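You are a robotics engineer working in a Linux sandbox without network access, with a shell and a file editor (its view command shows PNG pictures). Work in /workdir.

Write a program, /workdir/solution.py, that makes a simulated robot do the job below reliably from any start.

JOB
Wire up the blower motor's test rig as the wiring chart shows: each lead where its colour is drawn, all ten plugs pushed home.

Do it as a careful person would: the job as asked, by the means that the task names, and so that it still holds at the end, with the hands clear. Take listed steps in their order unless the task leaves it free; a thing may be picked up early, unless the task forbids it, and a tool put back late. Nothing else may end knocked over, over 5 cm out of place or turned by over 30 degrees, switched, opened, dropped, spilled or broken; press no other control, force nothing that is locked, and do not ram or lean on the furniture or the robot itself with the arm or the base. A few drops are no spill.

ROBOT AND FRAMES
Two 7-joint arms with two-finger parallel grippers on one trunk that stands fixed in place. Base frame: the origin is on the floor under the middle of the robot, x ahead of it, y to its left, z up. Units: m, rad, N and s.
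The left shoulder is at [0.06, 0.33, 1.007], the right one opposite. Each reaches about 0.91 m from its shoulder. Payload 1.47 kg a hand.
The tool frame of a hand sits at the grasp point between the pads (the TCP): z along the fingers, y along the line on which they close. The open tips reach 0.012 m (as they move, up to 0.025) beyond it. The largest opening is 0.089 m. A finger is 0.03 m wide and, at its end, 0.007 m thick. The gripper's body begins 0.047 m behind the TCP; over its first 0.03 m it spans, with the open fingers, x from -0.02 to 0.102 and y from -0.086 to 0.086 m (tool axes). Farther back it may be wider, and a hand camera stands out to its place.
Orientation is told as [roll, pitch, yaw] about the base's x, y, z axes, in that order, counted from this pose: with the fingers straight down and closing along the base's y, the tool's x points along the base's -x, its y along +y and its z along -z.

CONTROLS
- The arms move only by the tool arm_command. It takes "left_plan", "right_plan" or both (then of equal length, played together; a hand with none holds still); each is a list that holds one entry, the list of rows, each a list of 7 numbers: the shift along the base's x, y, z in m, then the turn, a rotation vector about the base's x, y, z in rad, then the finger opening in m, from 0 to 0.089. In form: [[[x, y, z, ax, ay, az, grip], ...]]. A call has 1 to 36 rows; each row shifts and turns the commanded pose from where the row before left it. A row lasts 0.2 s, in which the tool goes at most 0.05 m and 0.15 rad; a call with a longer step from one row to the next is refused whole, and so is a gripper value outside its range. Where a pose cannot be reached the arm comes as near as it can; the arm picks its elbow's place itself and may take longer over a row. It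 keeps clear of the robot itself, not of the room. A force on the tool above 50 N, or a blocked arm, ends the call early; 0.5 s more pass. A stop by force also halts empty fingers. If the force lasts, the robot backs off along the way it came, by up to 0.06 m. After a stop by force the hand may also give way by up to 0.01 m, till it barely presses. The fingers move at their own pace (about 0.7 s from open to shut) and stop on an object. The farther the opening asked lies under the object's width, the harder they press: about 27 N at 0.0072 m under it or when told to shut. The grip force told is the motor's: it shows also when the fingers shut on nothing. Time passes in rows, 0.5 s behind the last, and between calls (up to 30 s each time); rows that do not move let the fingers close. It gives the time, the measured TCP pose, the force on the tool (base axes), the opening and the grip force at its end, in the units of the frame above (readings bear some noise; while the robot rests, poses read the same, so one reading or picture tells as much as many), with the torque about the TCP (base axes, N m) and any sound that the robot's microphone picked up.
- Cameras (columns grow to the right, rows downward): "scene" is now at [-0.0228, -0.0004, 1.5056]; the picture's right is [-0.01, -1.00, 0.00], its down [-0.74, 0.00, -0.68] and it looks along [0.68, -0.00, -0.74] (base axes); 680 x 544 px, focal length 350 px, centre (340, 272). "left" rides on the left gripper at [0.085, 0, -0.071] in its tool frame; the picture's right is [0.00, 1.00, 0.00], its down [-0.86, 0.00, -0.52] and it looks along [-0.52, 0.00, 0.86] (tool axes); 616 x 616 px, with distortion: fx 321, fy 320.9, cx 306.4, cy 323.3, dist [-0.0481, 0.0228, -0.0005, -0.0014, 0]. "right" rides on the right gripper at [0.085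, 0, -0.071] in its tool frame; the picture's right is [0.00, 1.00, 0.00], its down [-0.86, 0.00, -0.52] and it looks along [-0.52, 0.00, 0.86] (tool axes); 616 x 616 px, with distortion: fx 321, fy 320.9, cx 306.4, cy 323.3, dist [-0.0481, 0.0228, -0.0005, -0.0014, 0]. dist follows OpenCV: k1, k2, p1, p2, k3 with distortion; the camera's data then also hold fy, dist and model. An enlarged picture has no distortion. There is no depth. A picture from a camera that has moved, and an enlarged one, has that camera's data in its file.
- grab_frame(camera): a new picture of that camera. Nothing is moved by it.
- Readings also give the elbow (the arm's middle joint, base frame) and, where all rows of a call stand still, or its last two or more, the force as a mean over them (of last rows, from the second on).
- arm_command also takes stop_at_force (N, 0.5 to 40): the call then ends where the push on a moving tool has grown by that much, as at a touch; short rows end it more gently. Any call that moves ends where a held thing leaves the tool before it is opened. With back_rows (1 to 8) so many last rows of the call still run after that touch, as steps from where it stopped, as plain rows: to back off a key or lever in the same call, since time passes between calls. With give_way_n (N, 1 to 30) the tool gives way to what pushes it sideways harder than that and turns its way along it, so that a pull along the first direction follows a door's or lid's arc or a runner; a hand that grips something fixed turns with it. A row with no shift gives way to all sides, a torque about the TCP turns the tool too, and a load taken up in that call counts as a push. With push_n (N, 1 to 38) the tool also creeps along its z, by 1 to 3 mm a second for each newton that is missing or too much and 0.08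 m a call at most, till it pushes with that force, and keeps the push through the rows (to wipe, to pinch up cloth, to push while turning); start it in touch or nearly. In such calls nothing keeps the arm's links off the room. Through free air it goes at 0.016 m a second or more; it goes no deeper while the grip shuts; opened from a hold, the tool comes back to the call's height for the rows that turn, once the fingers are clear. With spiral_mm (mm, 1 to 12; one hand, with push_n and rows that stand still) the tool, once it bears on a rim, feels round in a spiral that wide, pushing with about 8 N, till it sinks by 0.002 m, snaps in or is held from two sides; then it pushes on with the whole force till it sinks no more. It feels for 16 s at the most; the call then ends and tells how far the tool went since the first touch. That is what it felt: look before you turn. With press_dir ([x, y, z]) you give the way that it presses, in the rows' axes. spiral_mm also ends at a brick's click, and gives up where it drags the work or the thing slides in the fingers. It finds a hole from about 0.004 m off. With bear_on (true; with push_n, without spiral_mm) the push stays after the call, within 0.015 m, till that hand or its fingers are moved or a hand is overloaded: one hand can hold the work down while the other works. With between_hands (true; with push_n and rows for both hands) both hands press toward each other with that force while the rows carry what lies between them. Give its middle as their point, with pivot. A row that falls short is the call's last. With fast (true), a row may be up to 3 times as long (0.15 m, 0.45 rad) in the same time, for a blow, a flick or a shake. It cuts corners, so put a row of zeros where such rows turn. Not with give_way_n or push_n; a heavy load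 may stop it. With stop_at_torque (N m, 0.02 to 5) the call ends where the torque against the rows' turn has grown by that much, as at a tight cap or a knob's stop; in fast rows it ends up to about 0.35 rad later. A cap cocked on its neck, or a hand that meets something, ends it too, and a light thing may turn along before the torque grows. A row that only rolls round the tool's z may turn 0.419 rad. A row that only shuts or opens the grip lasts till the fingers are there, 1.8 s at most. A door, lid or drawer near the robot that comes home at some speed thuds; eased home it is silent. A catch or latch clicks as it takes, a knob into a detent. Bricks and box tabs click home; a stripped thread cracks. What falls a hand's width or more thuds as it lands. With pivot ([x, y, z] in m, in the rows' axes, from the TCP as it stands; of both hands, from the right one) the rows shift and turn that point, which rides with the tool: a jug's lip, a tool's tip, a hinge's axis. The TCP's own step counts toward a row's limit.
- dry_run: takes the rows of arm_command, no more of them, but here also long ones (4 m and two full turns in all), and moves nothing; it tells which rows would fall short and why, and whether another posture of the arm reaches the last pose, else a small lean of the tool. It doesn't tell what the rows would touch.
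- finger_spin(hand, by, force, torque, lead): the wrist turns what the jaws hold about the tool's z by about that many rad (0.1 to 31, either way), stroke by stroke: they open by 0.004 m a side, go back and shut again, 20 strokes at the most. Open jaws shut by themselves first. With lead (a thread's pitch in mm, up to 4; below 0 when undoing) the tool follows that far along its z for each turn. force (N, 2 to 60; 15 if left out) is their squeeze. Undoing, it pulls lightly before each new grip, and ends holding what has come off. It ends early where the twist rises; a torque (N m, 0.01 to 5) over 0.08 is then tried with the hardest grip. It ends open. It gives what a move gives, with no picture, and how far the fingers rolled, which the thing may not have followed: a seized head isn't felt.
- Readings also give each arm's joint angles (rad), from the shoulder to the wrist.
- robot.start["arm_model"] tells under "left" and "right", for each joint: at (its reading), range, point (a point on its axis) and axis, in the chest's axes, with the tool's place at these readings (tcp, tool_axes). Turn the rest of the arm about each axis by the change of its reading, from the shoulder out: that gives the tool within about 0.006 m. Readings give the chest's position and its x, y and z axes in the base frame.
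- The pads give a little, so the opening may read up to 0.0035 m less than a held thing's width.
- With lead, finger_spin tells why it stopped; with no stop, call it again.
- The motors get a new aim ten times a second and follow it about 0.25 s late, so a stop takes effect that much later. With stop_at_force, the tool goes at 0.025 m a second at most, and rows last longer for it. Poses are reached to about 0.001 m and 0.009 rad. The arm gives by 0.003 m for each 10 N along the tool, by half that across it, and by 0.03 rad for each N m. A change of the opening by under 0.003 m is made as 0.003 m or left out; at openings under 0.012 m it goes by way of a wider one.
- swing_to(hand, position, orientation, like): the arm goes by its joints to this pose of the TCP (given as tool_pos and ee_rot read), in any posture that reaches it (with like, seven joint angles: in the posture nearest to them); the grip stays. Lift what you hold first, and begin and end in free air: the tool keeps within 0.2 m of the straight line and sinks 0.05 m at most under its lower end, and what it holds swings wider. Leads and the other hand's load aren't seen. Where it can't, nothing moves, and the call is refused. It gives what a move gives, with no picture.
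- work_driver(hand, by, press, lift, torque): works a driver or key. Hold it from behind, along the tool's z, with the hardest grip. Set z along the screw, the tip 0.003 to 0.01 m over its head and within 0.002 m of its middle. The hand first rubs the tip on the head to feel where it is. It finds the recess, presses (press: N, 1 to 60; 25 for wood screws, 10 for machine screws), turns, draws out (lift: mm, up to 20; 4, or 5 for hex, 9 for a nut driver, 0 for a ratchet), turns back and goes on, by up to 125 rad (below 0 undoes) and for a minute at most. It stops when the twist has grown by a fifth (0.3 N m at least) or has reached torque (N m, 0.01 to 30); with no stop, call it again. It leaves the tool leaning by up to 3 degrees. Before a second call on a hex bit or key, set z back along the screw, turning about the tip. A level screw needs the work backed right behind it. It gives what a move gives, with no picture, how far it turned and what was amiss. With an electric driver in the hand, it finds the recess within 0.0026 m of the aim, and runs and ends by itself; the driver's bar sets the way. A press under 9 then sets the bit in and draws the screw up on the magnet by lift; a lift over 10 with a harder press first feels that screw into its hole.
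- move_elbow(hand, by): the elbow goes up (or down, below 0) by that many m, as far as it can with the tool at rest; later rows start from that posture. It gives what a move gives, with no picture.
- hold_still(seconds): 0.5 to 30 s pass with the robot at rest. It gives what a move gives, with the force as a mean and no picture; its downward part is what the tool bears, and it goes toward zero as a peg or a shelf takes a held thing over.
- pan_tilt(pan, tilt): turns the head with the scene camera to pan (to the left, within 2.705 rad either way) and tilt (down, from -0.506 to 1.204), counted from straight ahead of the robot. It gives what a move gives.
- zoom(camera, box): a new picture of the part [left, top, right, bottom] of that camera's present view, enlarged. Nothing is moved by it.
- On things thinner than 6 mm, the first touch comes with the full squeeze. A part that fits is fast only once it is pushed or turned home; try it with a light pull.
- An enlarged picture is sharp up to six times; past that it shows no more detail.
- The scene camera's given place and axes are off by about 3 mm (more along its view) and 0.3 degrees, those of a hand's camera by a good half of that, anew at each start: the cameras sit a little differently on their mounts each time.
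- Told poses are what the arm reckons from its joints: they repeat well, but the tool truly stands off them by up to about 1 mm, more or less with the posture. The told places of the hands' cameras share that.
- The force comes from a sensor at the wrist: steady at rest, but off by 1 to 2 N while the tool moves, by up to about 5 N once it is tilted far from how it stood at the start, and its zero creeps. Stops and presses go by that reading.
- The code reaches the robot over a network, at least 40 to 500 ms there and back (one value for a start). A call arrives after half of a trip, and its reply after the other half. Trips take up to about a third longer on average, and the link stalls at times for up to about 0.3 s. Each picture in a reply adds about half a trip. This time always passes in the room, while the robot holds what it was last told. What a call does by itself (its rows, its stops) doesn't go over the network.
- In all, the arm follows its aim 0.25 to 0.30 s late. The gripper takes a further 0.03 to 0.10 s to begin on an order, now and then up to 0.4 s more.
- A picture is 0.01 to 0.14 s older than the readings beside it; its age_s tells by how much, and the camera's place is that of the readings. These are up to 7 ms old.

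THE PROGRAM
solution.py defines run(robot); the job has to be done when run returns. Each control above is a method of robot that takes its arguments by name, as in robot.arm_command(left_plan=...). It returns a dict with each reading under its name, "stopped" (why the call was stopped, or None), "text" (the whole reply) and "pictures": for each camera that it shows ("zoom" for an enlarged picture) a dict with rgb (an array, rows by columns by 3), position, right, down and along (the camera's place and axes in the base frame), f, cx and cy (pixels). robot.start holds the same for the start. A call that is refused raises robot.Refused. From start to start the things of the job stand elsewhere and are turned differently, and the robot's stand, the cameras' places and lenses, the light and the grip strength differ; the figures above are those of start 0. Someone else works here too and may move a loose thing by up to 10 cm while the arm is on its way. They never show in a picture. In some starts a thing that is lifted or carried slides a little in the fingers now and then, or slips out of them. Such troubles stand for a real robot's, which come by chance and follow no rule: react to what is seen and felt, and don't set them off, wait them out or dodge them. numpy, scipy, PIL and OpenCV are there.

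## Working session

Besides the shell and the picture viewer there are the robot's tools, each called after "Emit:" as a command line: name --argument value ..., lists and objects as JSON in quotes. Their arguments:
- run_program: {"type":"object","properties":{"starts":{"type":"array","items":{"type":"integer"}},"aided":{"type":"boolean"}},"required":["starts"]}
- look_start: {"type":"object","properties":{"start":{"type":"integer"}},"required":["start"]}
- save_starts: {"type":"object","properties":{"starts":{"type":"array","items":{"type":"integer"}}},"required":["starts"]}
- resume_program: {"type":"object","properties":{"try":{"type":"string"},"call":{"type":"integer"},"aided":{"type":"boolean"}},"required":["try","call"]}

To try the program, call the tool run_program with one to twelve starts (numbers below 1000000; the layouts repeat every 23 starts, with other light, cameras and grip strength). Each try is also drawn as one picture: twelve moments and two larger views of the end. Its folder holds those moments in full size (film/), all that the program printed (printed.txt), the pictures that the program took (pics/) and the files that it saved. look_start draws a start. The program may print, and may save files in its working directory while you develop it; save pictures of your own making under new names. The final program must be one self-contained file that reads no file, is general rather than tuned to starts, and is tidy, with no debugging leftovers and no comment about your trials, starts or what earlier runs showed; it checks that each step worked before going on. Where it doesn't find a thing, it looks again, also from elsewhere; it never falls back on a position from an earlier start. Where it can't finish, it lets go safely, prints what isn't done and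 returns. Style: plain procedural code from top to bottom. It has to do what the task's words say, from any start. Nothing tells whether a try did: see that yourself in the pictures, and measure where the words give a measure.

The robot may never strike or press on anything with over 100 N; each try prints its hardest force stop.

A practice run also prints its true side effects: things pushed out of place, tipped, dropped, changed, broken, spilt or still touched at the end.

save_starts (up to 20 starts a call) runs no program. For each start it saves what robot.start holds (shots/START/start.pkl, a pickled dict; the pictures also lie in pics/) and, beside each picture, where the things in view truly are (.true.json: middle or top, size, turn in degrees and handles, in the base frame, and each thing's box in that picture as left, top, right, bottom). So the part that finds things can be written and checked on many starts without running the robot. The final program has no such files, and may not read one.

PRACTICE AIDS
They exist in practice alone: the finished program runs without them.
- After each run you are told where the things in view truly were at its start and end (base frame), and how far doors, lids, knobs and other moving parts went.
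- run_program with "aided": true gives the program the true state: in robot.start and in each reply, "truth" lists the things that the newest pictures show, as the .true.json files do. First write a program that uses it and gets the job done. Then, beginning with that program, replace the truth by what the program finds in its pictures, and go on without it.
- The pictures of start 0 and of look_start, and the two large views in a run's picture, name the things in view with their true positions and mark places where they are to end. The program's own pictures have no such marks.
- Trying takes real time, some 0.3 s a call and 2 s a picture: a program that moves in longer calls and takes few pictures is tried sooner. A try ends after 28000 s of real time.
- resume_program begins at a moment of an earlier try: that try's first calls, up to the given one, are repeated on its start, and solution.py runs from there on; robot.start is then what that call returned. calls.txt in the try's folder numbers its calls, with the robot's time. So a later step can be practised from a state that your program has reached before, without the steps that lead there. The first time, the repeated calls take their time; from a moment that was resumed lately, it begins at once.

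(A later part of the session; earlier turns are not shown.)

View /workdir/v/scenes0.png

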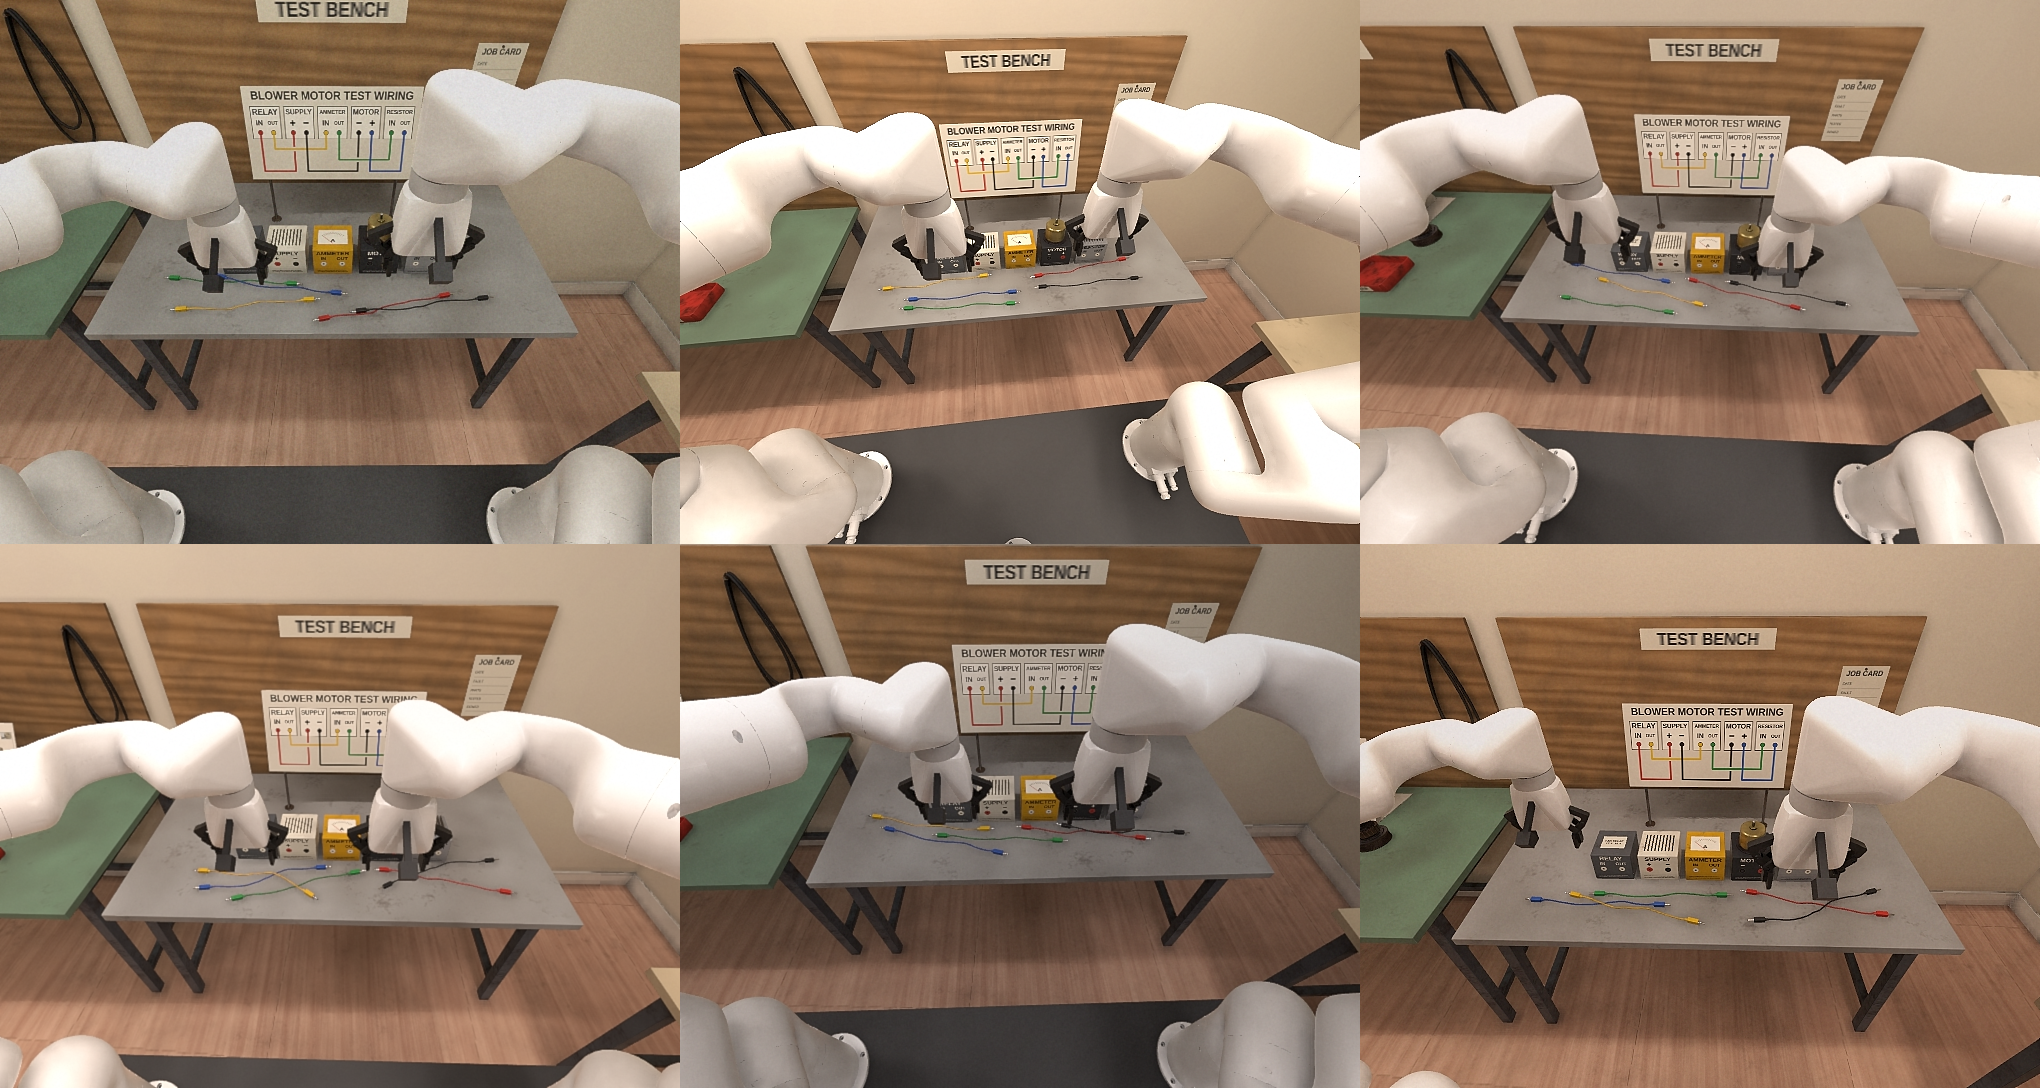

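View /workdir/v/scenes1.png

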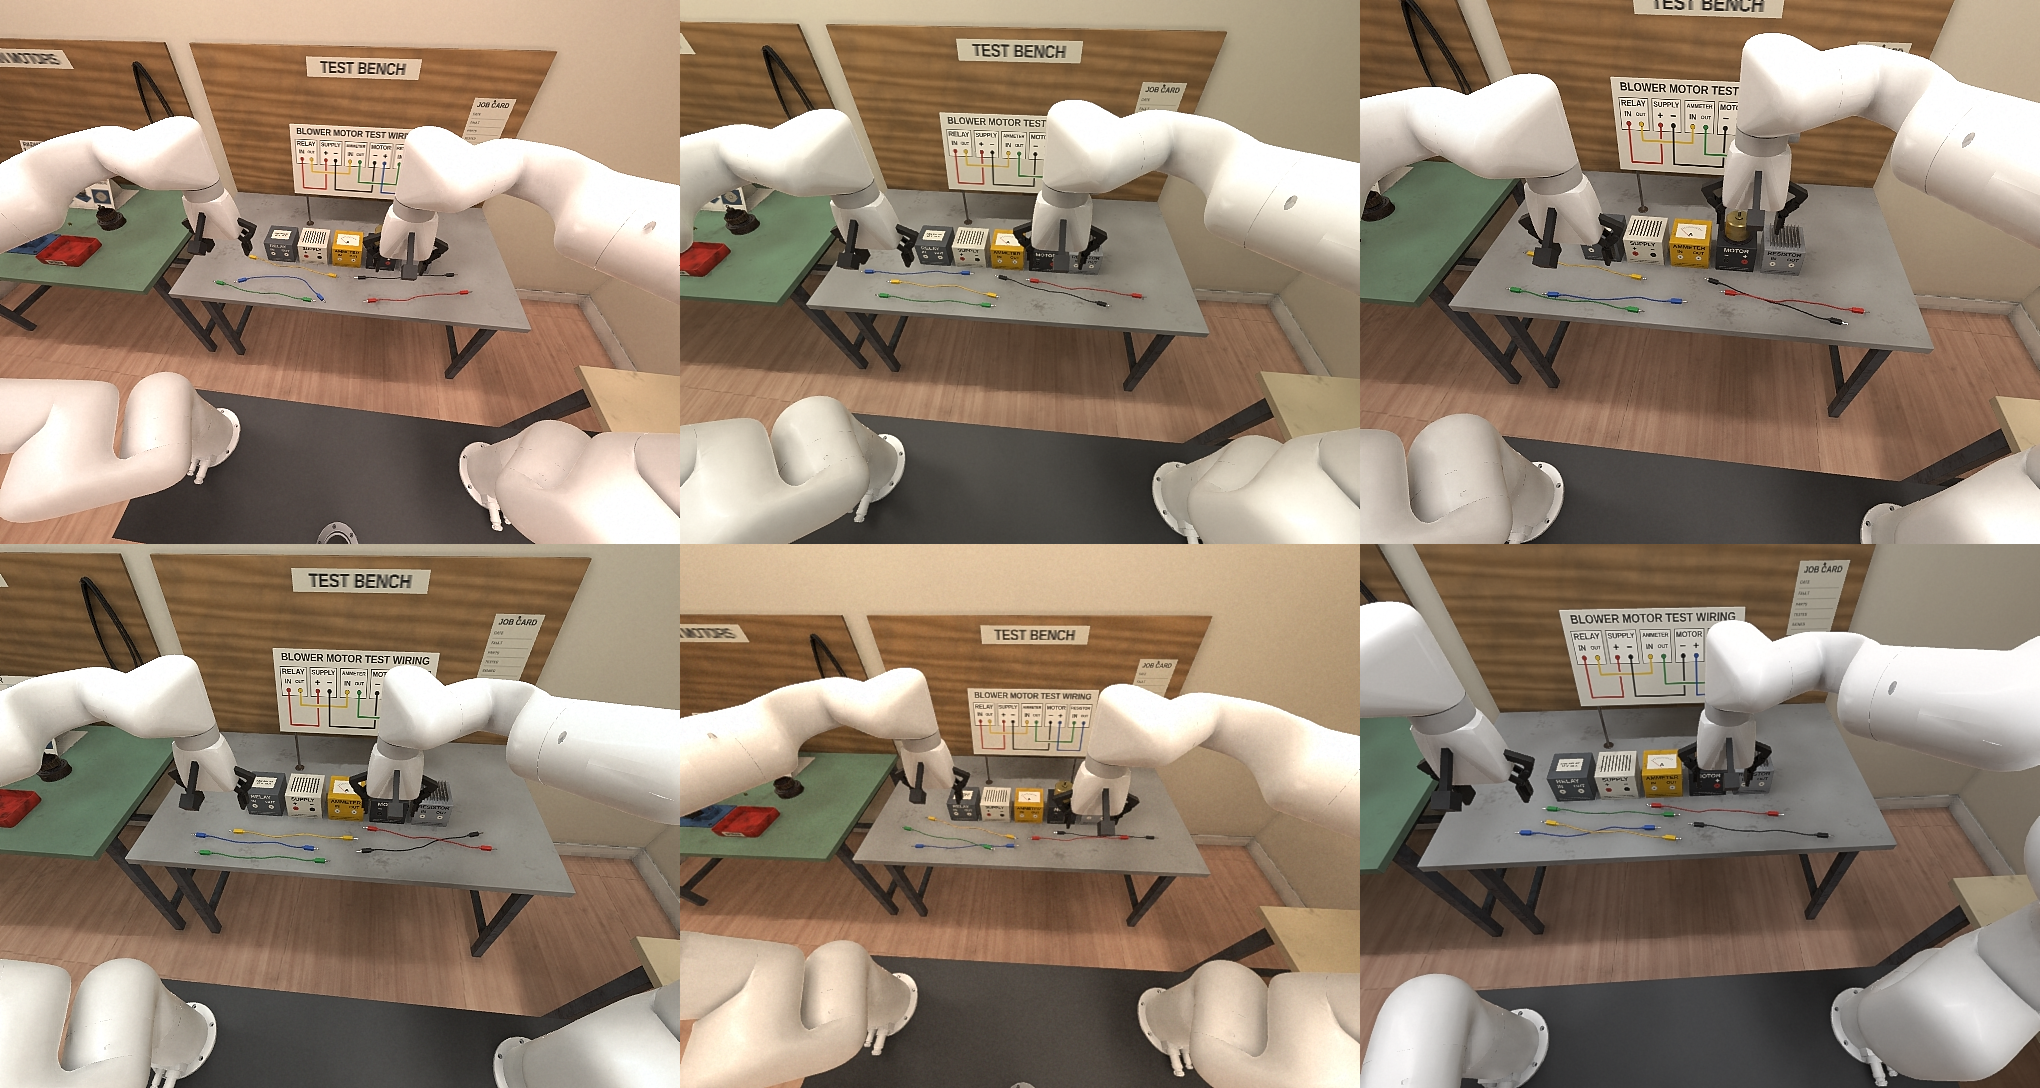

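View /workdir/v/scenes2.png

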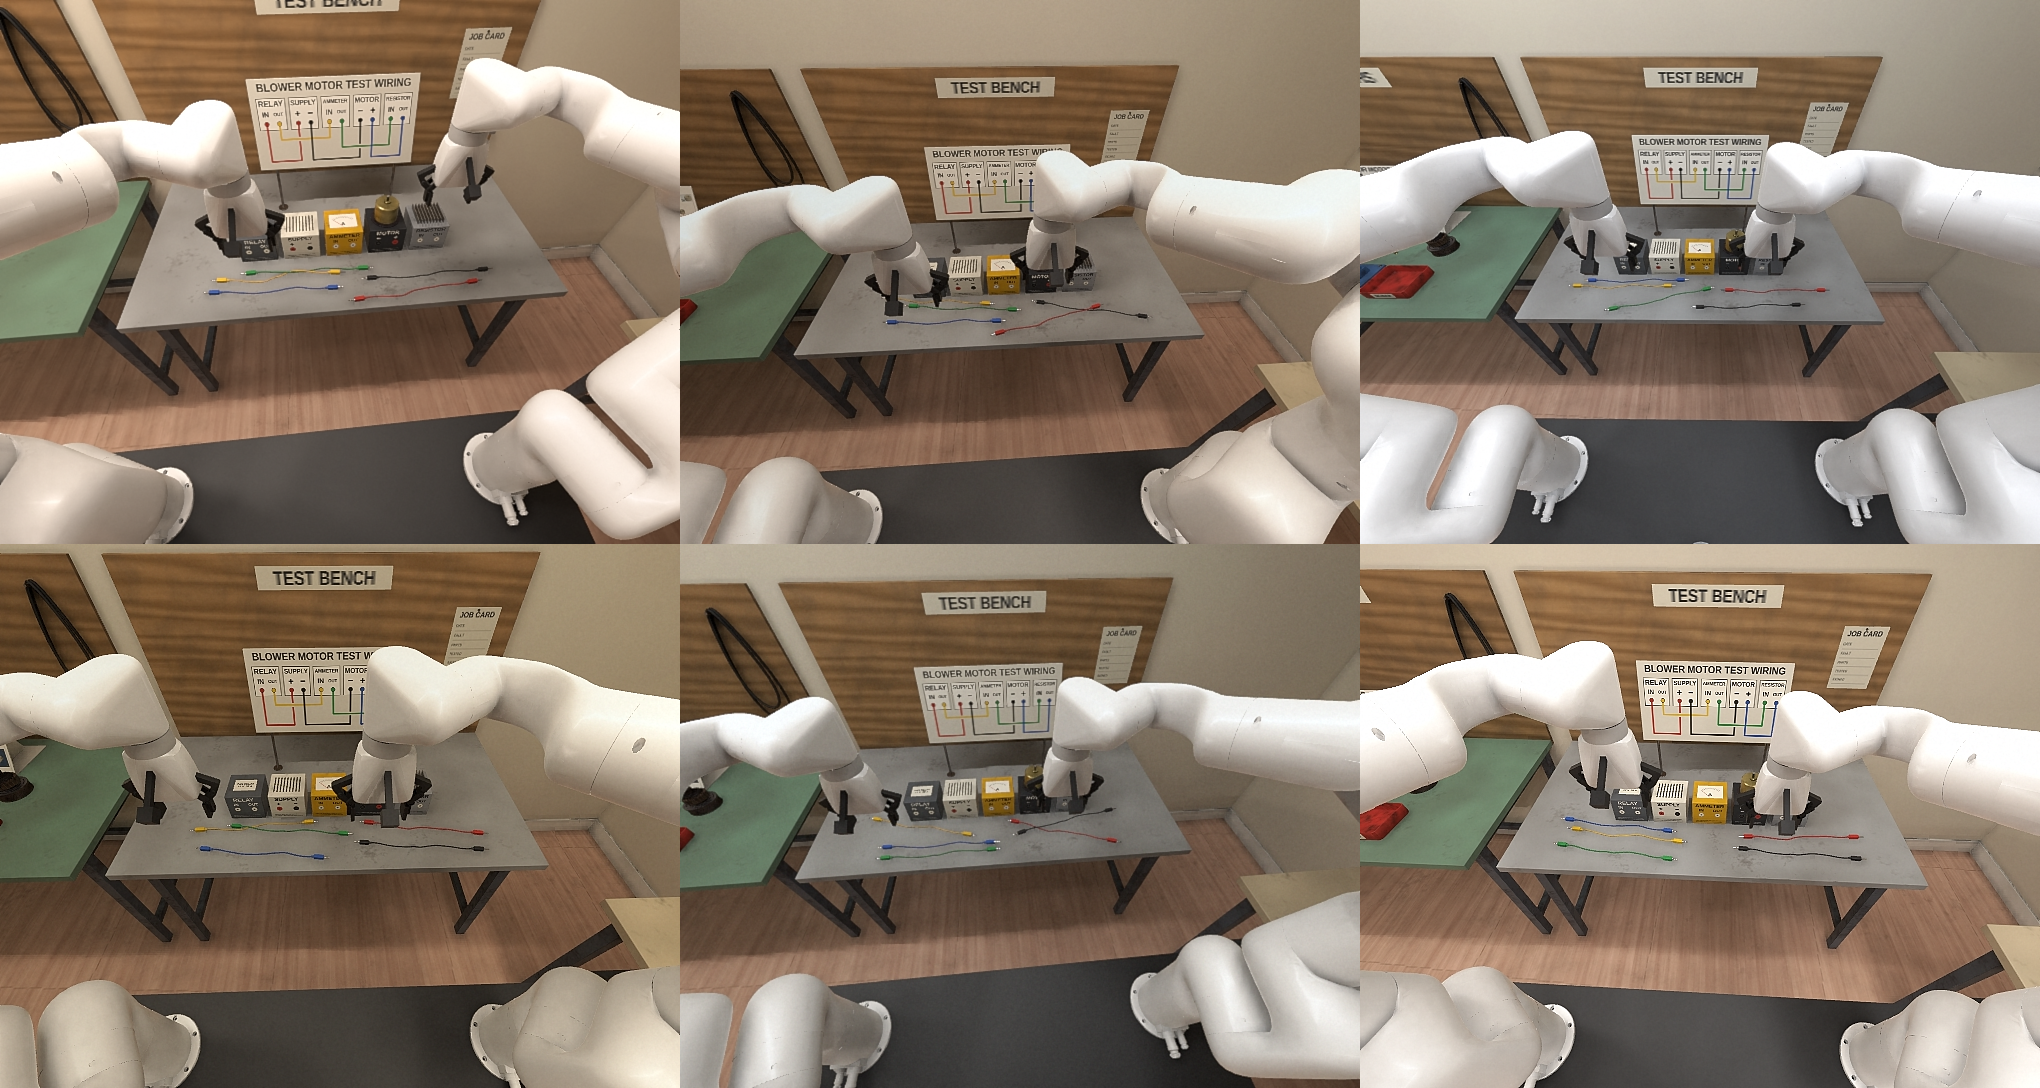

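View /workdir/v/scenes3.png

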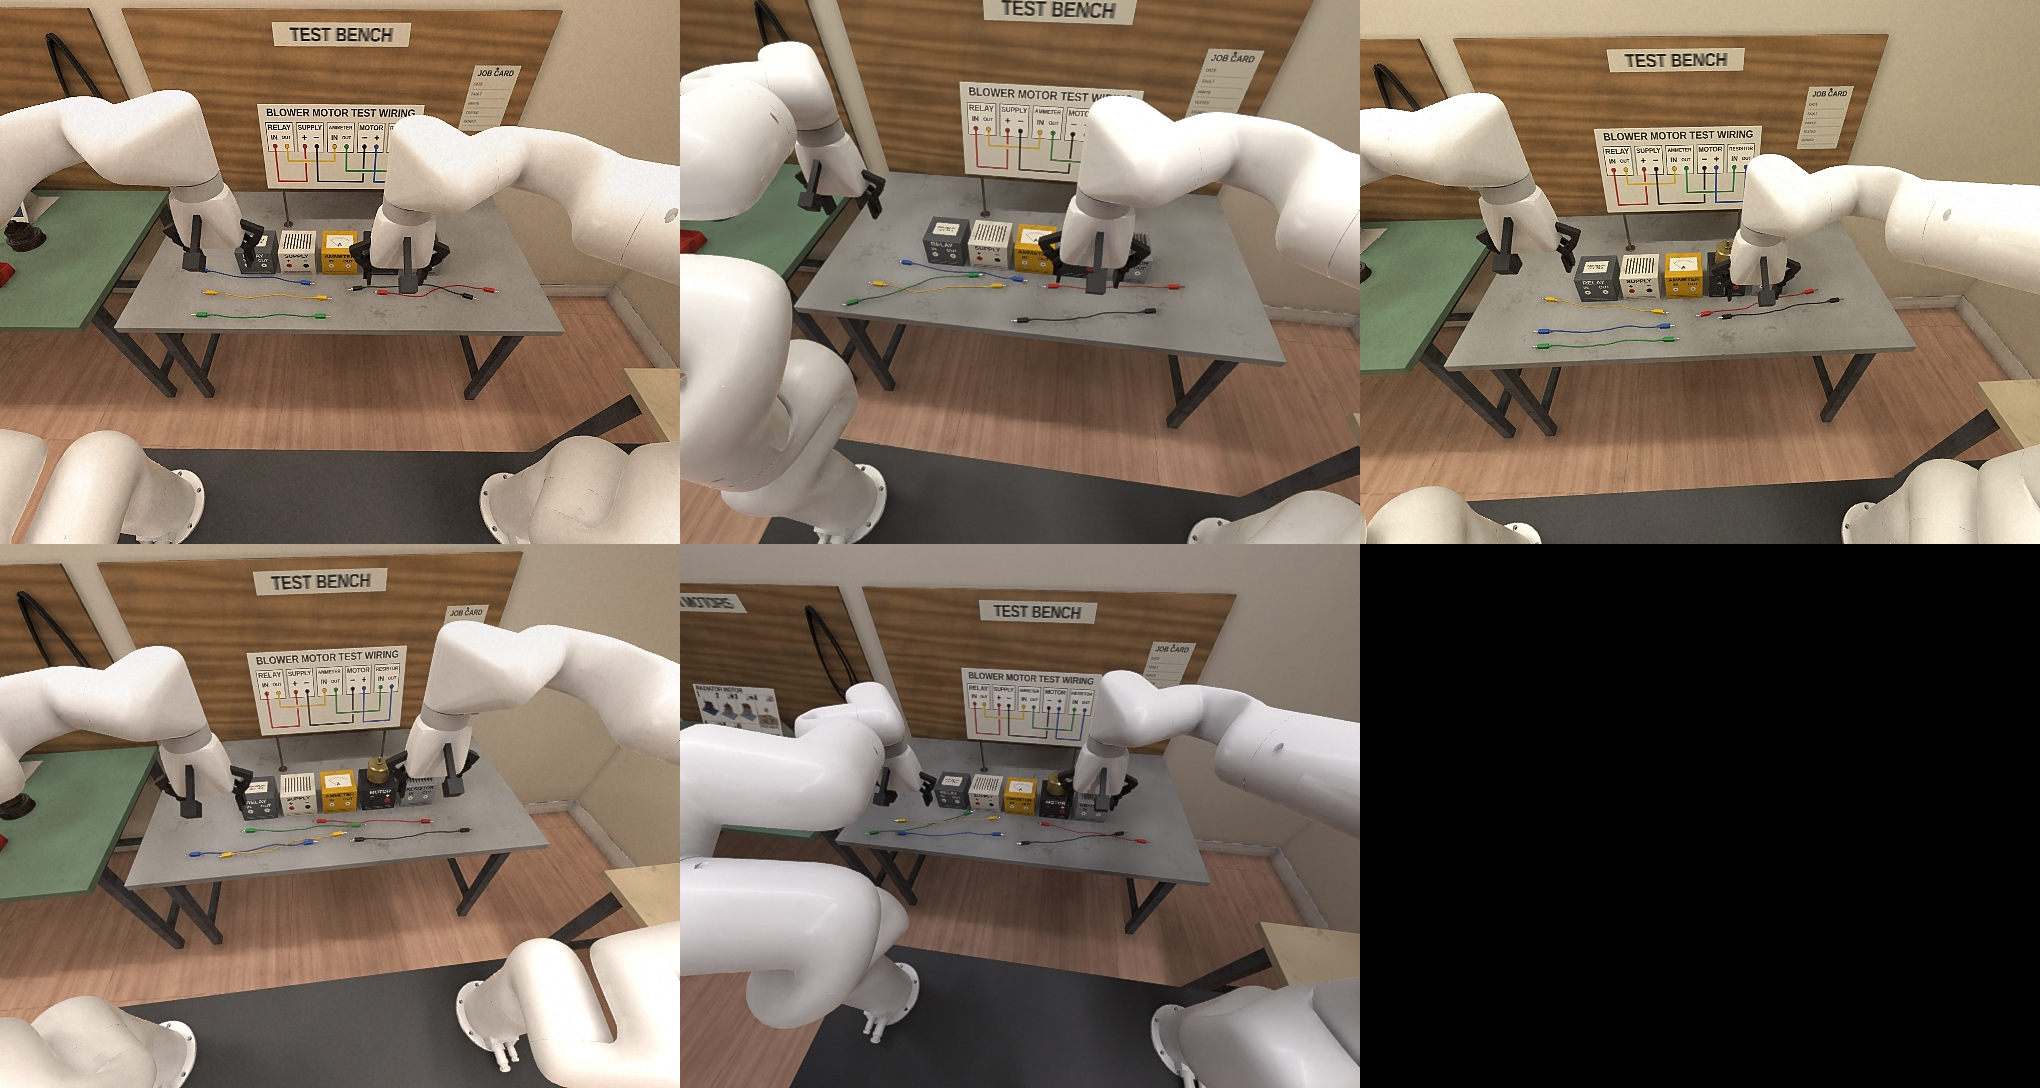

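```bash
cd /workdir; python3 -c "
import json,glob
for s in range(23):
    T={}
    for c in ['scene','left','right']:
        for t in json.load(open(f'shots/{s}/pics/000_{c}.true.json'))['things']:
            T[(t['name'],tuple(t['centre']))]=t
    print(s,' | '.join(f\"{t['name'][:3]} {t['centre'][0]:.2f},{t['centre'][1]:.2f},{t['centre'][2]:.3f},{t.get('yaw'):.0f}\" for k,t in sorted(T.items()) if 'plug' in t['name']), set(k[0] for k in T if 'plug' not in k[0] and 'lead' not in k[0]))
"
```

```text
0 bla 0.55,-0.06,0.726,6 | bla 0.59,-0.42,0.726,-173 | blu 0.61,-0.01,0.726,173 | blu 0.68,0.35,0.726,-17 | gre 0.65,0.12,0.726,176 | gre 0.67,0.49,0.726,-4 | red 0.52,0.04,0.726,13 | red 0.60,-0.32,0.726,-167 | yel 0.56,0.43,0.726,5 | yel 0.59,0.07,0.726,-175 set()
1 bla 0.59,-0.15,0.726,1 | bla 0.59,-0.52,0.726,-179 | blu 0.57,-0.06,0.726,179 | blu 0.58,0.31,0.726,-1 | gre 0.52,-0.05,0.726,177 | gre 0.54,0.32,0.726,-3 | red 0.64,-0.14,0.726,9 | red 0.69,-0.51,0.726,-172 | yel 0.63,0.41,0.726,4 | yel 0.66,0.04,0.726,-176 set()
2 bla 0.57,-0.43,0.726,168 | bla 0.65,-0.08,0.726,-12 | blu 0.65,0.14,0.726,169 | blu 0.72,0.50,0.726,-11 | gre 0.52,0.12,0.726,173 | gre 0.56,0.48,0.726,-7 | red 0.55,-0.28,0.726,163 | red 0.66,0.07,0.726,-17 | yel 0.55,0.03,0.726,165 | yel 0.65,0.38,0.726,-15 set()
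3 bla 0.59,-0.12,0.726,30 | bla 0.70,-0.46,0.726,-172 | blu 0.57,0.41,0.726,6 | blu 0.66,0.06,0.726,-175 | gre 0.54,0.31,0.726,16 | gre 0.64,-0.04,0.726,-166 | red 0.58,-0.47,0.726,170 | red 0.65,-0.11,0.726,-4 | yel 0.55,0.09,0.726,145 | yel 0.64,0.44,0.726,-2 set()
4 bla 0.63,-0.53,0.726,175 | bla 0.67,-0.16,0.726,-18 | blu 0.56,0.03,0.726,164 | blu 0.67,0.38,0.726,-16 | gre 0.61,-0.15,0.726,175 | gre 0.64,0.22,0.726,-4 | red 0.61,-0.40,0.726,169 | red 0.66,-0.04,0.726,-10 | yel 0.66,0.07,0.726,-180 | yel 0.72,0.43,0.726,-10 set()
5 bla 0.55,-0.13,0.726,3 | bla 0.66,-0.47,0.726,-163 | blu 0.59,0.13,0.726,178 | blu 0.61,0.49,0.726,-2 | gre 0.63,0.32,0.726,0 | gre 0.63,-0.05,0.726,-180 | red 0.58,-0.48,0.726,176 | red 0.65,-0.12,0.726,-10 | yel 0.54,0.03,0.726,166 | yel 0.62,0.39,0.726,-14 set()
6 bla 0.64,0.00,0.726,9 | bla 0.69,-0.36,0.726,-171 | blu 0.52,0.13,0.726,137 | blu 0.57,0.46,0.726,25 | gre 0.51,0.18,0.726,176 | gre 0.55,0.54,0.726,-9 | red 0.53,-0.04,0.726,13 | red 0.61,-0.40,0.726,-167 | yel 0.63,0.10,0.726,170 | yel 0.70,0.46,0.726,-10 set()
7 bla 0.56,-0.23,0.726,166 | bla 0.65,0.13,0.726,-14 | blu 0.63,0.62,0.726,4 | blu 0.66,0.25,0.726,-176 | gre 0.52,0.15,0.726,178 | gre 0.53,0.52,0.726,-2 | red 0.60,-0.35,0.726,174 | red 0.64,0.02,0.726,-6 | yel 0.56,0.14,0.726,169 | yel 0.59,0.50,0.726,1 set()
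8 bla 0.53,-0.31,0.726,169 | bla 0.64,0.04,0.726,-18 | blu 0.54,0.49,0.726,2 | blu 0.56,0.12,0.726,-178 | gre 0.51,0.23,0.726,175 | gre 0.55,0.60,0.726,-5 | red 0.57,-0.37,0.726,175 | red 0.60,-0.01,0.726,-4 | yel 0.63,0.25,0.726,170 | yel 0.69,0.61,0.726,-10 set()
9 bla 0.57,-0.01,0.726,11 | bla 0.67,-0.36,0.726,-163 | blu 0.56,0.15,0.726,177 | blu 0.58,0.52,0.726,-3 | gre 0.52,0.48,0.726,0 | gre 0.52,0.11,0.726,-180 | red 0.61,-0.38,0.726,178 | red 0.66,-0.02,0.726,-5 | yel 0.61,0.41,0.726,1 | yel 0.61,0.04,0.726,-179 set()
10 bla 0.63,-0.48,0.726,179 | bla 0.64,-0.11,0.726,-1 | blu 0.55,0.43,0.726,3 | blu 0.57,0.07,0.726,-177 | gre 0.55,0.15,0.726,165 | gre 0.64,0.51,0.726,-13 | red 0.61,-0.01,0.726,3 | red 0.63,-0.38,0.726,-177 | yel 0.61,0.07,0.726,166 | yel 0.69,0.43,0.726,-14 set()
11 bla 0.52,-0.40,0.726,171 | bla 0.58,-0.03,0.726,-9 | blu 0.57,0.09,0.726,178 | blu 0.57,0.46,0.726,-4 | gre 0.62,0.04,0.726,173 | gre 0.66,0.40,0.726,-7 | red 0.60,-0.27,0.726,172 | red 0.66,0.09,0.726,-8 | yel 0.53,0.03,0.726,169 | yel 0.60,0.39,0.726,-14 set()
12 bla 0.58,-0.52,0.726,180 | bla 0.58,-0.15,0.726,0 | blu 0.56,-0.05,0.726,178 | blu 0.57,0.32,0.726,-2 | gre 0.63,-0.15,0.726,178 | gre 0.64,0.21,0.726,1 | red 0.51,-0.11,0.726,5 | red 0.54,-0.47,0.726,-175 | yel 0.62,-0.06,0.726,174 | yel 0.62,0.30,0.726,-5 set()
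13 bla 0.56,-0.47,0.726,167 | bla 0.65,-0.11,0.726,-13 | blu 0.57,0.03,0.726,178 | blu 0.58,0.40,0.726,-2 | gre 0.61,-0.03,0.726,174 | gre 0.65,0.34,0.726,-6 | red 0.52,0.04,0.726,15 | red 0.61,-0.32,0.726,-163 | yel 0.65,0.07,0.726,173 | yel 0.69,0.43,0.726,-7 set()
14 bla 0.53,0.02,0.726,2 | bla 0.54,-0.35,0.726,-178 | blu 0.66,0.44,0.726,1 | blu 0.66,0.07,0.726,-179 | gre 0.52,0.33,0.726,15 | gre 0.62,-0.03,0.726,-165 | red 0.61,-0.10,0.726,0 | red 0.61,-0.46,0.726,-180 | yel 0.63,0.49,0.726,0 | yel 0.63,0.12,0.726,-180 set()
15 bla 0.54,-0.45,0.726,174 | bla 0.58,-0.09,0.726,-6 | blu 0.52,0.04,0.726,173 | blu 0.56,0.40,0.726,-6 | gre 0.61,-0.04,0.726,174 | gre 0.65,0.32,0.726,-7 | red 0.60,-0.47,0.726,171 | red 0.66,-0.11,0.726,-9 | yel 0.64,0.44,0.726,4 | yel 0.67,0.07,0.726,-176 set()
16 bla 0.60,-0.06,0.726,18 | bla 0.68,-0.41,0.726,-169 | blu 0.57,0.04,0.726,179 | blu 0.58,0.40,0.726,-1 | gre 0.53,0.40,0.726,1 | gre 0.54,0.03,0.726,-179 | red 0.54,-0.38,0.726,161 | red 0.66,-0.04,0.726,-18 | yel 0.61,0.12,0.726,164 | yel 0.71,0.47,0.726,-16 set()
17 bla 0.56,-0.46,0.726,176 | bla 0.58,-0.09,0.726,-3 | blu 0.65,0.14,0.726,174 | blu 0.68,0.51,0.726,-6 | gre 0.53,0.13,0.726,174 | gre 0.57,0.49,0.726,-6 | red 0.64,-0.11,0.726,3 | red 0.65,-0.48,0.726,-177 | yel 0.60,0.10,0.726,174 | yel 0.64,0.47,0.726,-6 set()
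18 bla 0.60,-0.40,0.726,158 | bla 0.63,-0.04,0.726,10 | blu 0.65,0.11,0.726,172 | blu 0.70,0.47,0.726,-8 | gre 0.52,0.06,0.726,180 | gre 0.52,0.42,0.726,0 | red 0.61,-0.12,0.726,-5 | red 0.62,-0.47,0.726,165 | yel 0.59,0.06,0.726,177 | yel 0.61,0.42,0.726,-3 set()
19 bla 0.51,0.08,0.726,13 | bla 0.59,-0.28,0.726,-167 | blu 0.66,0.09,0.726,176 | blu 0.68,0.46,0.726,-4 | gre 0.51,0.56,0.726,28 | gre 0.66,0.23,0.726,-170 | red 0.64,0.01,0.726,7 | red 0.69,-0.36,0.726,-173 | yel 0.58,0.51,0.726,-1 | yel 0.62,0.15,0.726,-172 set()
20 bla 0.60,-0.11,0.726,8 | bla 0.66,-0.47,0.726,-172 | blu 0.58,0.43,0.726,0 | blu 0.58,0.06,0.726,-180 | gre 0.53,0.41,0.726,1 | gre 0.53,0.05,0.726,-179 | red 0.62,-0.04,0.726,13 | red 0.70,-0.40,0.726,-167 | yel 0.63,0.08,0.726,169 | yel 0.70,0.44,0.726,-11 set()
21 bla 0.56,-0.50,0.726,180 | bla 0.56,-0.13,0.726,0 | blu 0.56,0.38,0.726,1 | blu 0.57,0.02,0.726,-176 | gre 0.62,-0.15,0.726,175 | gre 0.64,0.22,0.726,-3 | red 0.61,-0.38,0.726,173 | red 0.66,-0.01,0.726,-6 | yel 0.55,0.28,0.726,7 | yel 0.59,-0.08,0.726,-173 set()
22 bla 0.55,0.08,0.726,14 | bla 0.65,-0.28,0.726,-163 | blu 0.54,0.53,0.726,7 | blu 0.58,0.17,0.726,-173 | gre 0.53,0.64,0.726,19 | gre 0.68,0.30,0.726,-146 | red 0.62,-0.35,0.726,177 | red 0.65,0.01,0.726,-6 | yel 0.60,0.56,0.726,9 | yel 0.66,0.20,0.726,-168 set()
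```

```bash
cd /workdir; cat > base.py <<'EOF'
import numpy as np, cv2, pickle, time
from scipy.spatial.transform import Rotation as Rot
R0=np.diag([-1.,1.,-1.])
S={}
def upd(r):
    for k,v in r.items():
        if k!='pictures': S[k]=v
    return r
def pose(h):
    return np.array(S[h+'_tool_pos']), Rot.from_euler('xyz',S[h+'_ee_rot']).as_matrix()@R0
def ori(yaw=0,pitch=0,roll=0):
    return Rot.from_euler('xyz',[roll,pitch,yaw]).as_matrix()@R0
def rows_to(p0,Ra,p1,Rb,g,step=0.04,turn=0.13,n=None):
    rv=Rot.from_matrix(Rb@Ra.T).as_rotvec(); d=np.array(p1)-p0
    if n is None: n=max(1,int(np.ceil(max(np.linalg.norm(d)/step,np.linalg.norm(rv)/turn))))
    return [[*map(float,d/n),*map(float,rv/n),g] for _ in range(n)]
def move(robot,h,p,R,g,step=0.04,**kw):
    p0,Ra=pose(h)
    rows=rows_to(p0,Ra,p,R,g,step)
    for i in range(0,len(rows),36):
        r=upd(robot.arm_command(**{h+'_plan':[rows[i:i+36]]},**kw))
    return r
def keep(name,pic):
    pickle.dump(pic,open(name+'.pkl','wb')); cv2.imwrite(name+'.png',pic['rgb'][...,::-1])
EOF
cat base.py > solution.py; cat >> solution.py <<'EOF'
def run(robot):
    import os
    print(os.getcwd(), os.listdir('.'), os.path.exists('/workdir/base.py'), [a for a in dir(robot) if not a.startswith('_')])
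    upd(robot.start)
    print(robot.start.get('truth'))
    r=move(robot,'left',[0.40,0.5,1.0],ori(),0.089)
    print(r['text'], r.keys(), r['pictures'].keys())
    r=move(robot,'right',[0.40,-0.5,1.0],ori(),0.089)
    r=robot.grab_frame(camera='scene'); print(r['text']); keep('scene',r['pictures']['scene'])
    r=robot.zoom(camera='scene',box=[230,70,440,200]); print(r['text'],{k:v for k,v in r['pictures']['zoom'].items() if k!='rgb'},r['pictures']['zoom']['rgb'].shape); keep('chart',r['pictures']['zoom'])
    r=robot.zoom(camera='scene',box=[210,190,460,330]); keep('boxes',r['pictures']['zoom'])
    r=move(robot,'left',[0.62,0.12,0.86],ori(0,-0.4),0.089)
    print(r['text'])
    r=robot.grab_frame(camera='left'); keep('l1',r['pictures']['left'])
    r=robot.zoom(camera='left',box=[180,180,430,430]); keep('l1z',r['pictures']['zoom']);print(r['text'],{k:v for k,v in r['pictures']['zoom'].items() if k!='rgb'},r['pictures']['zoom']['rgb'].shape)
    r=move(robot,'left',[0.68,0.12,0.79],ori(0,-0.35),0.089)
    r=robot.grab_frame(camera='left'); keep('l2',r['pictures']['left'])
    r=move(robot,'left',[0.68,0.12,0.79],ori(0,-0.35),0.012)
    r=robot.grab_frame(camera='left'); keep('l3',r['pictures']['left'])
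    r=move(robot,'left',[0.60,0.07,0.80],ori(0,0),0.089)
    r=robot.grab_frame(camera='left'); keep('l4',r['pictures']['left'])
    r=robot.zoom(camera='left',box=[200,200,420,420]); keep('l4z',r['pictures']['zoom'])
    r=move(robot,'right',[0.68,-0.2,0.80],ori(0,-0.35),0.089)
    r=robot.grab_frame(camera='right'); keep('r2',r['pictures']['right'])
    r=robot.zoom(camera='scene',box=[240,170,480,340]); keep('hands',r['pictures']['zoom'])
    print(r['text'])
    print(robot.dry_run(right_plan=[[[0.2,0.3,0,0,0,0,0.05]]]))
EOF
```

```text
(no output)
```

Emit:
run_program --starts '[0]' --aided true

```text
start 0: the program ran to its end; ended at 19 s after 19 calls; force stops 2, the hardest at 50 N; side effects: none; picture: runs/003_start0/film.png
truly, at the start (base frame, m): green test lead middle [0.66, 0.305, 0.723]; green plug middle [0.671, 0.488, 0.726], turned -4.0 degrees; green plug middle [0.647, 0.122, 0.726], turned 176.0 degrees; red test lead middle [0.563, -0.138, 0.723]; red plug middle [0.522, 0.041, 0.726], turned 13.0 degrees; red plug middle [0.604, -0.316, 0.726], turned -167.0 degrees; blue test lead middle [0.639, 0.173, 0.723]; blue plug middle [0.678, 0.352, 0.726], turned -17.0 degrees; blue plug middle [0.612, -0.009, 0.726], turned 173.0 degrees; black test lead middle [0.57, -0.241, 0.723]; black plug middle [0.548, -0.059, 0.726], turned 6.0 degrees; black plug middle [0.593, -0.423, 0.726], turned -173.0 degrees; yellow test lead middle [0.572, 0.251, 0.723]; yellow plug middle [0.555, 0.434, 0.726], turned 5.0 degrees; yellow plug middle [0.589, 0.069, 0.726], turned -175.0 degrees
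truly, at the end (base frame, m): green test lead middle [0.66, 0.305, 0.723]; green plug middle [0.671, 0.488, 0.726], turned -4.0 degrees; green plug middle [0.647, 0.122, 0.726], turned 176.0 degrees; red test lead middle [0.563, -0.138, 0.723]; red plug middle [0.522, 0.041, 0.726], turned 13.0 degrees; red plug middle [0.604, -0.316, 0.726], turned -167.0 degrees; blue test lead middle [0.639, 0.173, 0.723]; blue plug middle [0.678, 0.352, 0.726], turned -17.0 degrees; blue plug middle [0.612, -0.009, 0.726], turned 173.0 degrees; black test lead middle [0.57, -0.241, 0.723]; black plug middle [0.548, -0.059, 0.726], turned 6.0 degrees; black plug middle [0.593, -0.423, 0.726], turned -173.0 degrees; yellow test lead middle [0.572, 0.251, 0.723]; yellow plug middle [0.555, 0.434, 0.726], turned 5.0 degrees; yellow plug middle [0.589, 0.069, 0.726], turned -175.0 degrees
joint 1 at its end (1 is at the shoulder); short by 0.179 m and 0.0 rad; no clear posture reaches the last pose from here)', 'truth': [{'name': 'green test lead', 'centre': [0.66, 0.305, 0.723], 'corners': [[0.669, 0.459, 0.726], [0.649, 0.151, 0.726], [0.649, 0.151, 0.726], [0.669, 0.459, 0.726]], 'top_z': 0.726}, {'name': 'green plug', 'centre': [0.671, 0.488, 0.726], 'size': [0.012, 0.012, 0.047], 'yaw': -4.0, 'tilt': 90, 'foot_top_z': [0.72, 0.732]}, {'name': 'green plug', 'centre': [0.647, 0.122, 0.726], 'size': [0.012, 0.012, 0.047], 'yaw': 176.0, 'tilt': 90, 'foot_top_z': [0.72, 0.732]}, {'name': 'red test lead', 'centre': [0.563, -0.138, 0.723], 'corners': [[0.529, 0.013, 0.726], [0.529, 0.013, 0.726], [0.598, -0.288, 0.726], [0.598, -0.288, 0.726]], 'top_z': 0.726}, {'name': 'red plug', 'centre': [0.522, 0.041, 0.726], 'size': [0.012, 0.012, 0.047], 'yaw': 13.0, 'tilt': 90, 'foot_top_z': [0.72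, 0.732]}, {'name': 'red plug', 'centre': [0.604, -0.316, 0.726], 'size': [0.012, 0.012, 0.047], 'yaw': -167.0, 'tilt': 90, 'foot_top_z': [0.72, 0.732]}, {'name': 'blue test lead', 'centre': [0.639, 0.173, 0.723], 'corners': [[0.669, 0.324, 0.727], [0.616, 0.021, 0.726], [0.616, 0.021, 0.726], [0.669, 0.324, 0.727]], 'top_z': 0.727}, {'name': 'blue plug', 'centre': [0.678, 0.352, 0.726], 'size': [0.012, 0.012, 0.047], 'yaw': -17.0, 'tilt': 88, 'foot_top_z': [0.719, 0.733]}, {'name': 'blue plug', 'centre': [0.612, -0.009, 0.726], 'size': [0.012, 0.012, 0.047], 'yaw': 173.0, 'tilt': 90, 'foot_top_z': [0.72, 0.732]}, {'name': 'black test lead', 'centre': [0.57, -0.241, 0.723], 'corners': [[0.551, -0.089, 0.727], [0.551, -0.089, 0.727], [0.589, -0.394, 0.726], [0.589, -0.394, 0.726]], 'top_z': 0.727}, {'name': 'black plug', 'centre': [0.548, -0.059, 0.726], 'size': [0.012, 0.012, 0.047], 'yaw': 6.0, 'tilt': 88, 'foot_top_z': [0.719, 0.733]}, {'name': 'black plug', 'centre': [0.593, -0.423, 0.726], 'size': [0.012, 0.012, 0.047], 'yaw': -173.0, 'tilt': 90, 'foot_top_z': [0.72, 0.732]}, {'name': 'yellow test lead', 'centre': [0.572, 0.251, 0.723], 'corners': [[0.558, 0.405, 0.726], [0.558, 0.405, 0.726], [0.586, 0.098, 0.726], [0.586, 0.098, 0.726]], 'top_z': 0.726}, {'name': 'yellow plug', 'centre': [0.555, 0.434, 0.726], 'size': [0.012, 0.012, 0.047], 'yaw': 5.0, 'tilt': 90, 'foot_top_z': [0.72, 0.732]}, {'name': 'yellow plug', 'centre': [0.589, 0.069, 0.726], 'size': [0.012, 0.012, 0.047], 'yaw': -175.0, 'tilt': 90, 'foot_top_z': [0.72, 0.732]}], 'pictures': {}}
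```

```bash
cd /workdir; ls -R runs/003_start0; tail -n +2 runs/003_start0/printed.txt | cut -c1-600; head -1 runs/003_start0/printed.txt; cat runs/003_start0/calls.txt | cut -c1-200
```

```text
runs/003_start0:
boxes.pkl
boxes.png
calls.txt
chart.pkl
chart.png
film
film.png
hands.pkl
hands.png
l1.pkl
l1.png
l1z.pkl
l1z.png
l2.pkl
l2.png
l3.pkl
l3.png
l4.pkl
l4.png
l4z.pkl
l4z.png
pics
printed.txt
r2.pkl
r2.png
scene.pkl
scene.png
solution.py

runs/003_start0/film:
00_0s.png
01_0s.png
02_5s.png
03_5s.png
04_5s.png
05_11s.png
06_11s.png
07_18s.png
08_18s.png
09_18s.png
10_19s.png
11_19s.png

runs/003_start0/pics:
000_left.json
000_left.png
000_right.json
000_right.png
000_scene.json
000_scene.png
003_scene.json
003_scene.png
004_zoom.json
004_zoom.png
005_zoom.json
005_zoom.png
007_left.json
007_left.png
008_zoom.json
008_zoom.png
011_left.json
011_left.png
013_left.json
013_left.png
015_left.json
015_left.png
016_zoom.json
016_zoom.png
019_right.json
019_right.png
020_zoom.json
020_zoom.png
[{'name': 'green test lead', 'centre': [0.66, 0.305, 0.723], 'corners': [[0.669, 0.459, 0.726], [0.649, 0.151, 0.726], [0.649, 0.151, 0.726], [0.669, 0.459, 0.726]], 'top_z': 0.726}, {'name': 'green plug', 'centre': [0.671, 0.488, 0.726], 'size': [0.012, 0.012, 0.047], 'yaw': -4.0, 'tilt': 90, 'foot_top_z': [0.72, 0.732]}, {'name': 'green plug', 'centre': [0.647, 0.122, 0.726], 'size': [0.012, 0.012, 0.047], 'yaw': 176.0, 'tilt': 90, 'foot_top_z': [0.72, 0.732]}, {'name': 'red test lead', 'centre': [0.563, -0.138, 0.723], 'corners': [[0.529, 0.013, 0.726], [0.529, 0.013, 0.726], [0.598, -0.288
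clock: 2.3
left_tool_pos: [0.4003, 0.4997, 0.9987]
left_ee_rot: [-0.003, 0.0, 0.0]
left_contact_force: [0.2, -0.4, -0.1]
left_ft_torque: [0.06, 0.01, 0.0]
left_finger_gap: 0.0888
left_finger_force: 0.1
left_joint angles: [0.831, -0.737, -1.014, 2.231, -0.614, 1.396, -3.061]
left_elbow: [-0.0261, 0.4902, 1.243]
right_tool_pos: [0.3681, -0.1342, 1.0937]
right_ee_rot: [0.0, 0.002, -0.002]
right_contact_force: [-0.1, -0.2, 0.2]
right_ft_torque: [0.02, -0.02, -0.01]
right_finger_gap: 0.0888
right_finger_force: 0.0
right_joint angles: [1.031, -0.412, -0.365, 2.049, -0.143, 1.482, -2.431]
right_elbow: [0.0389, -0.4019, 1.2948]
left joints allow a turn about the tool's z of: [0.524, -6.283]
chest position: [-0.0002, 0.0001, 1.0071]
chest axes: [[1.0, 0.0, 0.0], [0.0, 1.0, 0.0001], [0.0, -0.0001, 1.0]]
head pan, tilt: [-0.005, 0.829] dict_keys(['stopped', 'text', 'clock', 'left_tool_pos', 'left_ee_rot', 'left_contact_force', 'left_ft_torque', 'left_finger_gap', 'left_finger_force', 'left_joint angles', 'left_elbow', 'right_tool_pos', 'right_ee_rot', 'right_contact_force', 'right_ft_torque', 'right_finger_gap', 'right_finger_force', 'right_joint angles', 'right_elbow', "left joints allow a turn about the tool's z of", 'chest position', 'chest axes', 'head pan, tilt', 'truth', 'pictures']) dict_keys([])
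taken
3.24 times; it has an f, cx and cy of its own {'position': array([-2.2800e-02, -4.0000e-04,  1.5056e+00]), 'right': array([-0.0051, -1.    ,  0.    ]), 'down': array([-0.7369,  0.0038, -0.676 ]), 'along': array([ 0.676 , -0.0035, -0.7369]), 'f': 1134.7, 'cx': 356.2, 'cy': 715.6, 'age_s': 0.028} (544, 680, 3)
clock: 9.0
left_tool_pos: [0.6203, 0.12, 0.8598]
left_ee_rot: [0.0, -0.394, 0.0]
left_contact_force: [0.3, -0.1, -0.1]
left_ft_torque: [0.03, 0.02, -0.01]
left_finger_gap: 0.0888
left_finger_force: 0.1
left_joint angles: [2.676, -0.578, -2.199, 1.963, -1.049, 0.672, -2.03]
left_elbow: [0.2449, 0.3759, 1.236]
right_tool_pos: [0.3999, -0.4999, 0.9997]
right_ee_rot: [0.0, 0.002, -0.002]
right_contact_force: [0.2, 0.1, 0.1]
right_ft_torque: [-0.01, 0.04, -0.01]
right_finger_gap: 0.0888
right_finger_force: 0.1
right_joint angles: [0.976, -0.909, -1.051, 2.21, -0.754, 1.52, -2.936]
right_elbow: [-0.023, -0.534, 1.2079]
left joints allow a turn about the tool's z of: [1.047, -5.236]
chest position: [-0.0002, 0.0002, 1.0071]
chest axes: [[1.0, -0.0001, 0.0], [0.0001, 1.0, -0.0001], [0.0, 0.0001, 1.0]]
head pan, tilt: [-0.005, 0.829]
2.43 times; it has an f, cx and cy of its own {'position': array([0.5143, 0.1191, 0.8928]), 'right': array([-5.0e-04,  1.0e+00, -1.3e-03]), 'down': array([0.5894, 0.0013, 0.8079]), 'along': array([ 8.079e-01, -3.000e-04, -5.894e-01]), 'f': 779.8, 'cx': 310.6, 'cy': 353.2, 'age_s': 0.034} (616, 616, 3)
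2.83 times; it has an f, cx and cy of its own
{'stopped': None, 'text': 'right hand would fall short: row 1 (row 1: joint 1 at its end (1 is at the shoulder); short by 0.179 m and 0.0 rad; no clear posture reaches the last pose from here)', 'right hand would fall short': 'row 1 (row 1: joint 1 at its end (1 is at the shoulder); short by 0.179 m and 0.0 rad; no clear posture reaches the last pose from here)', 'truth': [{'name': 'green test lead', 'centre': [0.66, 0.305, 0.723], 'corners': [[0.669, 0.459, 0.726], [0.649, 0.151, 0.726], [0.649, 0.151, 0.726], [0.669, 0.459, 0.726]], 'top_z': 0.726}, {'name': 'green plug', 'centre': [0.671, 0
/workdir/runs/003_start0 ['.link', 'solution.py', 'printed.txt', 'pics'] True ['Refused', 'start']
1 2.3 s arm_command
2 5.0 s arm_command
3 5.2 s grab_frame
4 5.5 s zoom
5 5.7 s zoom
6 9.0 s arm_command
7 9.1 s grab_frame
8 9.4 s zoom
9 11.0 s arm_command
10 11.2 s grab_frame
11 12.5 s arm_command
12 12.6 s grab_frame
13 14.1 s arm_command
14 14.2 s grab_frame
15 14.5 s zoom
16 17.8 s arm_command
17 17.9 s grab_frame
18 18.2 s zoom
19 18.5 s dry_run
```

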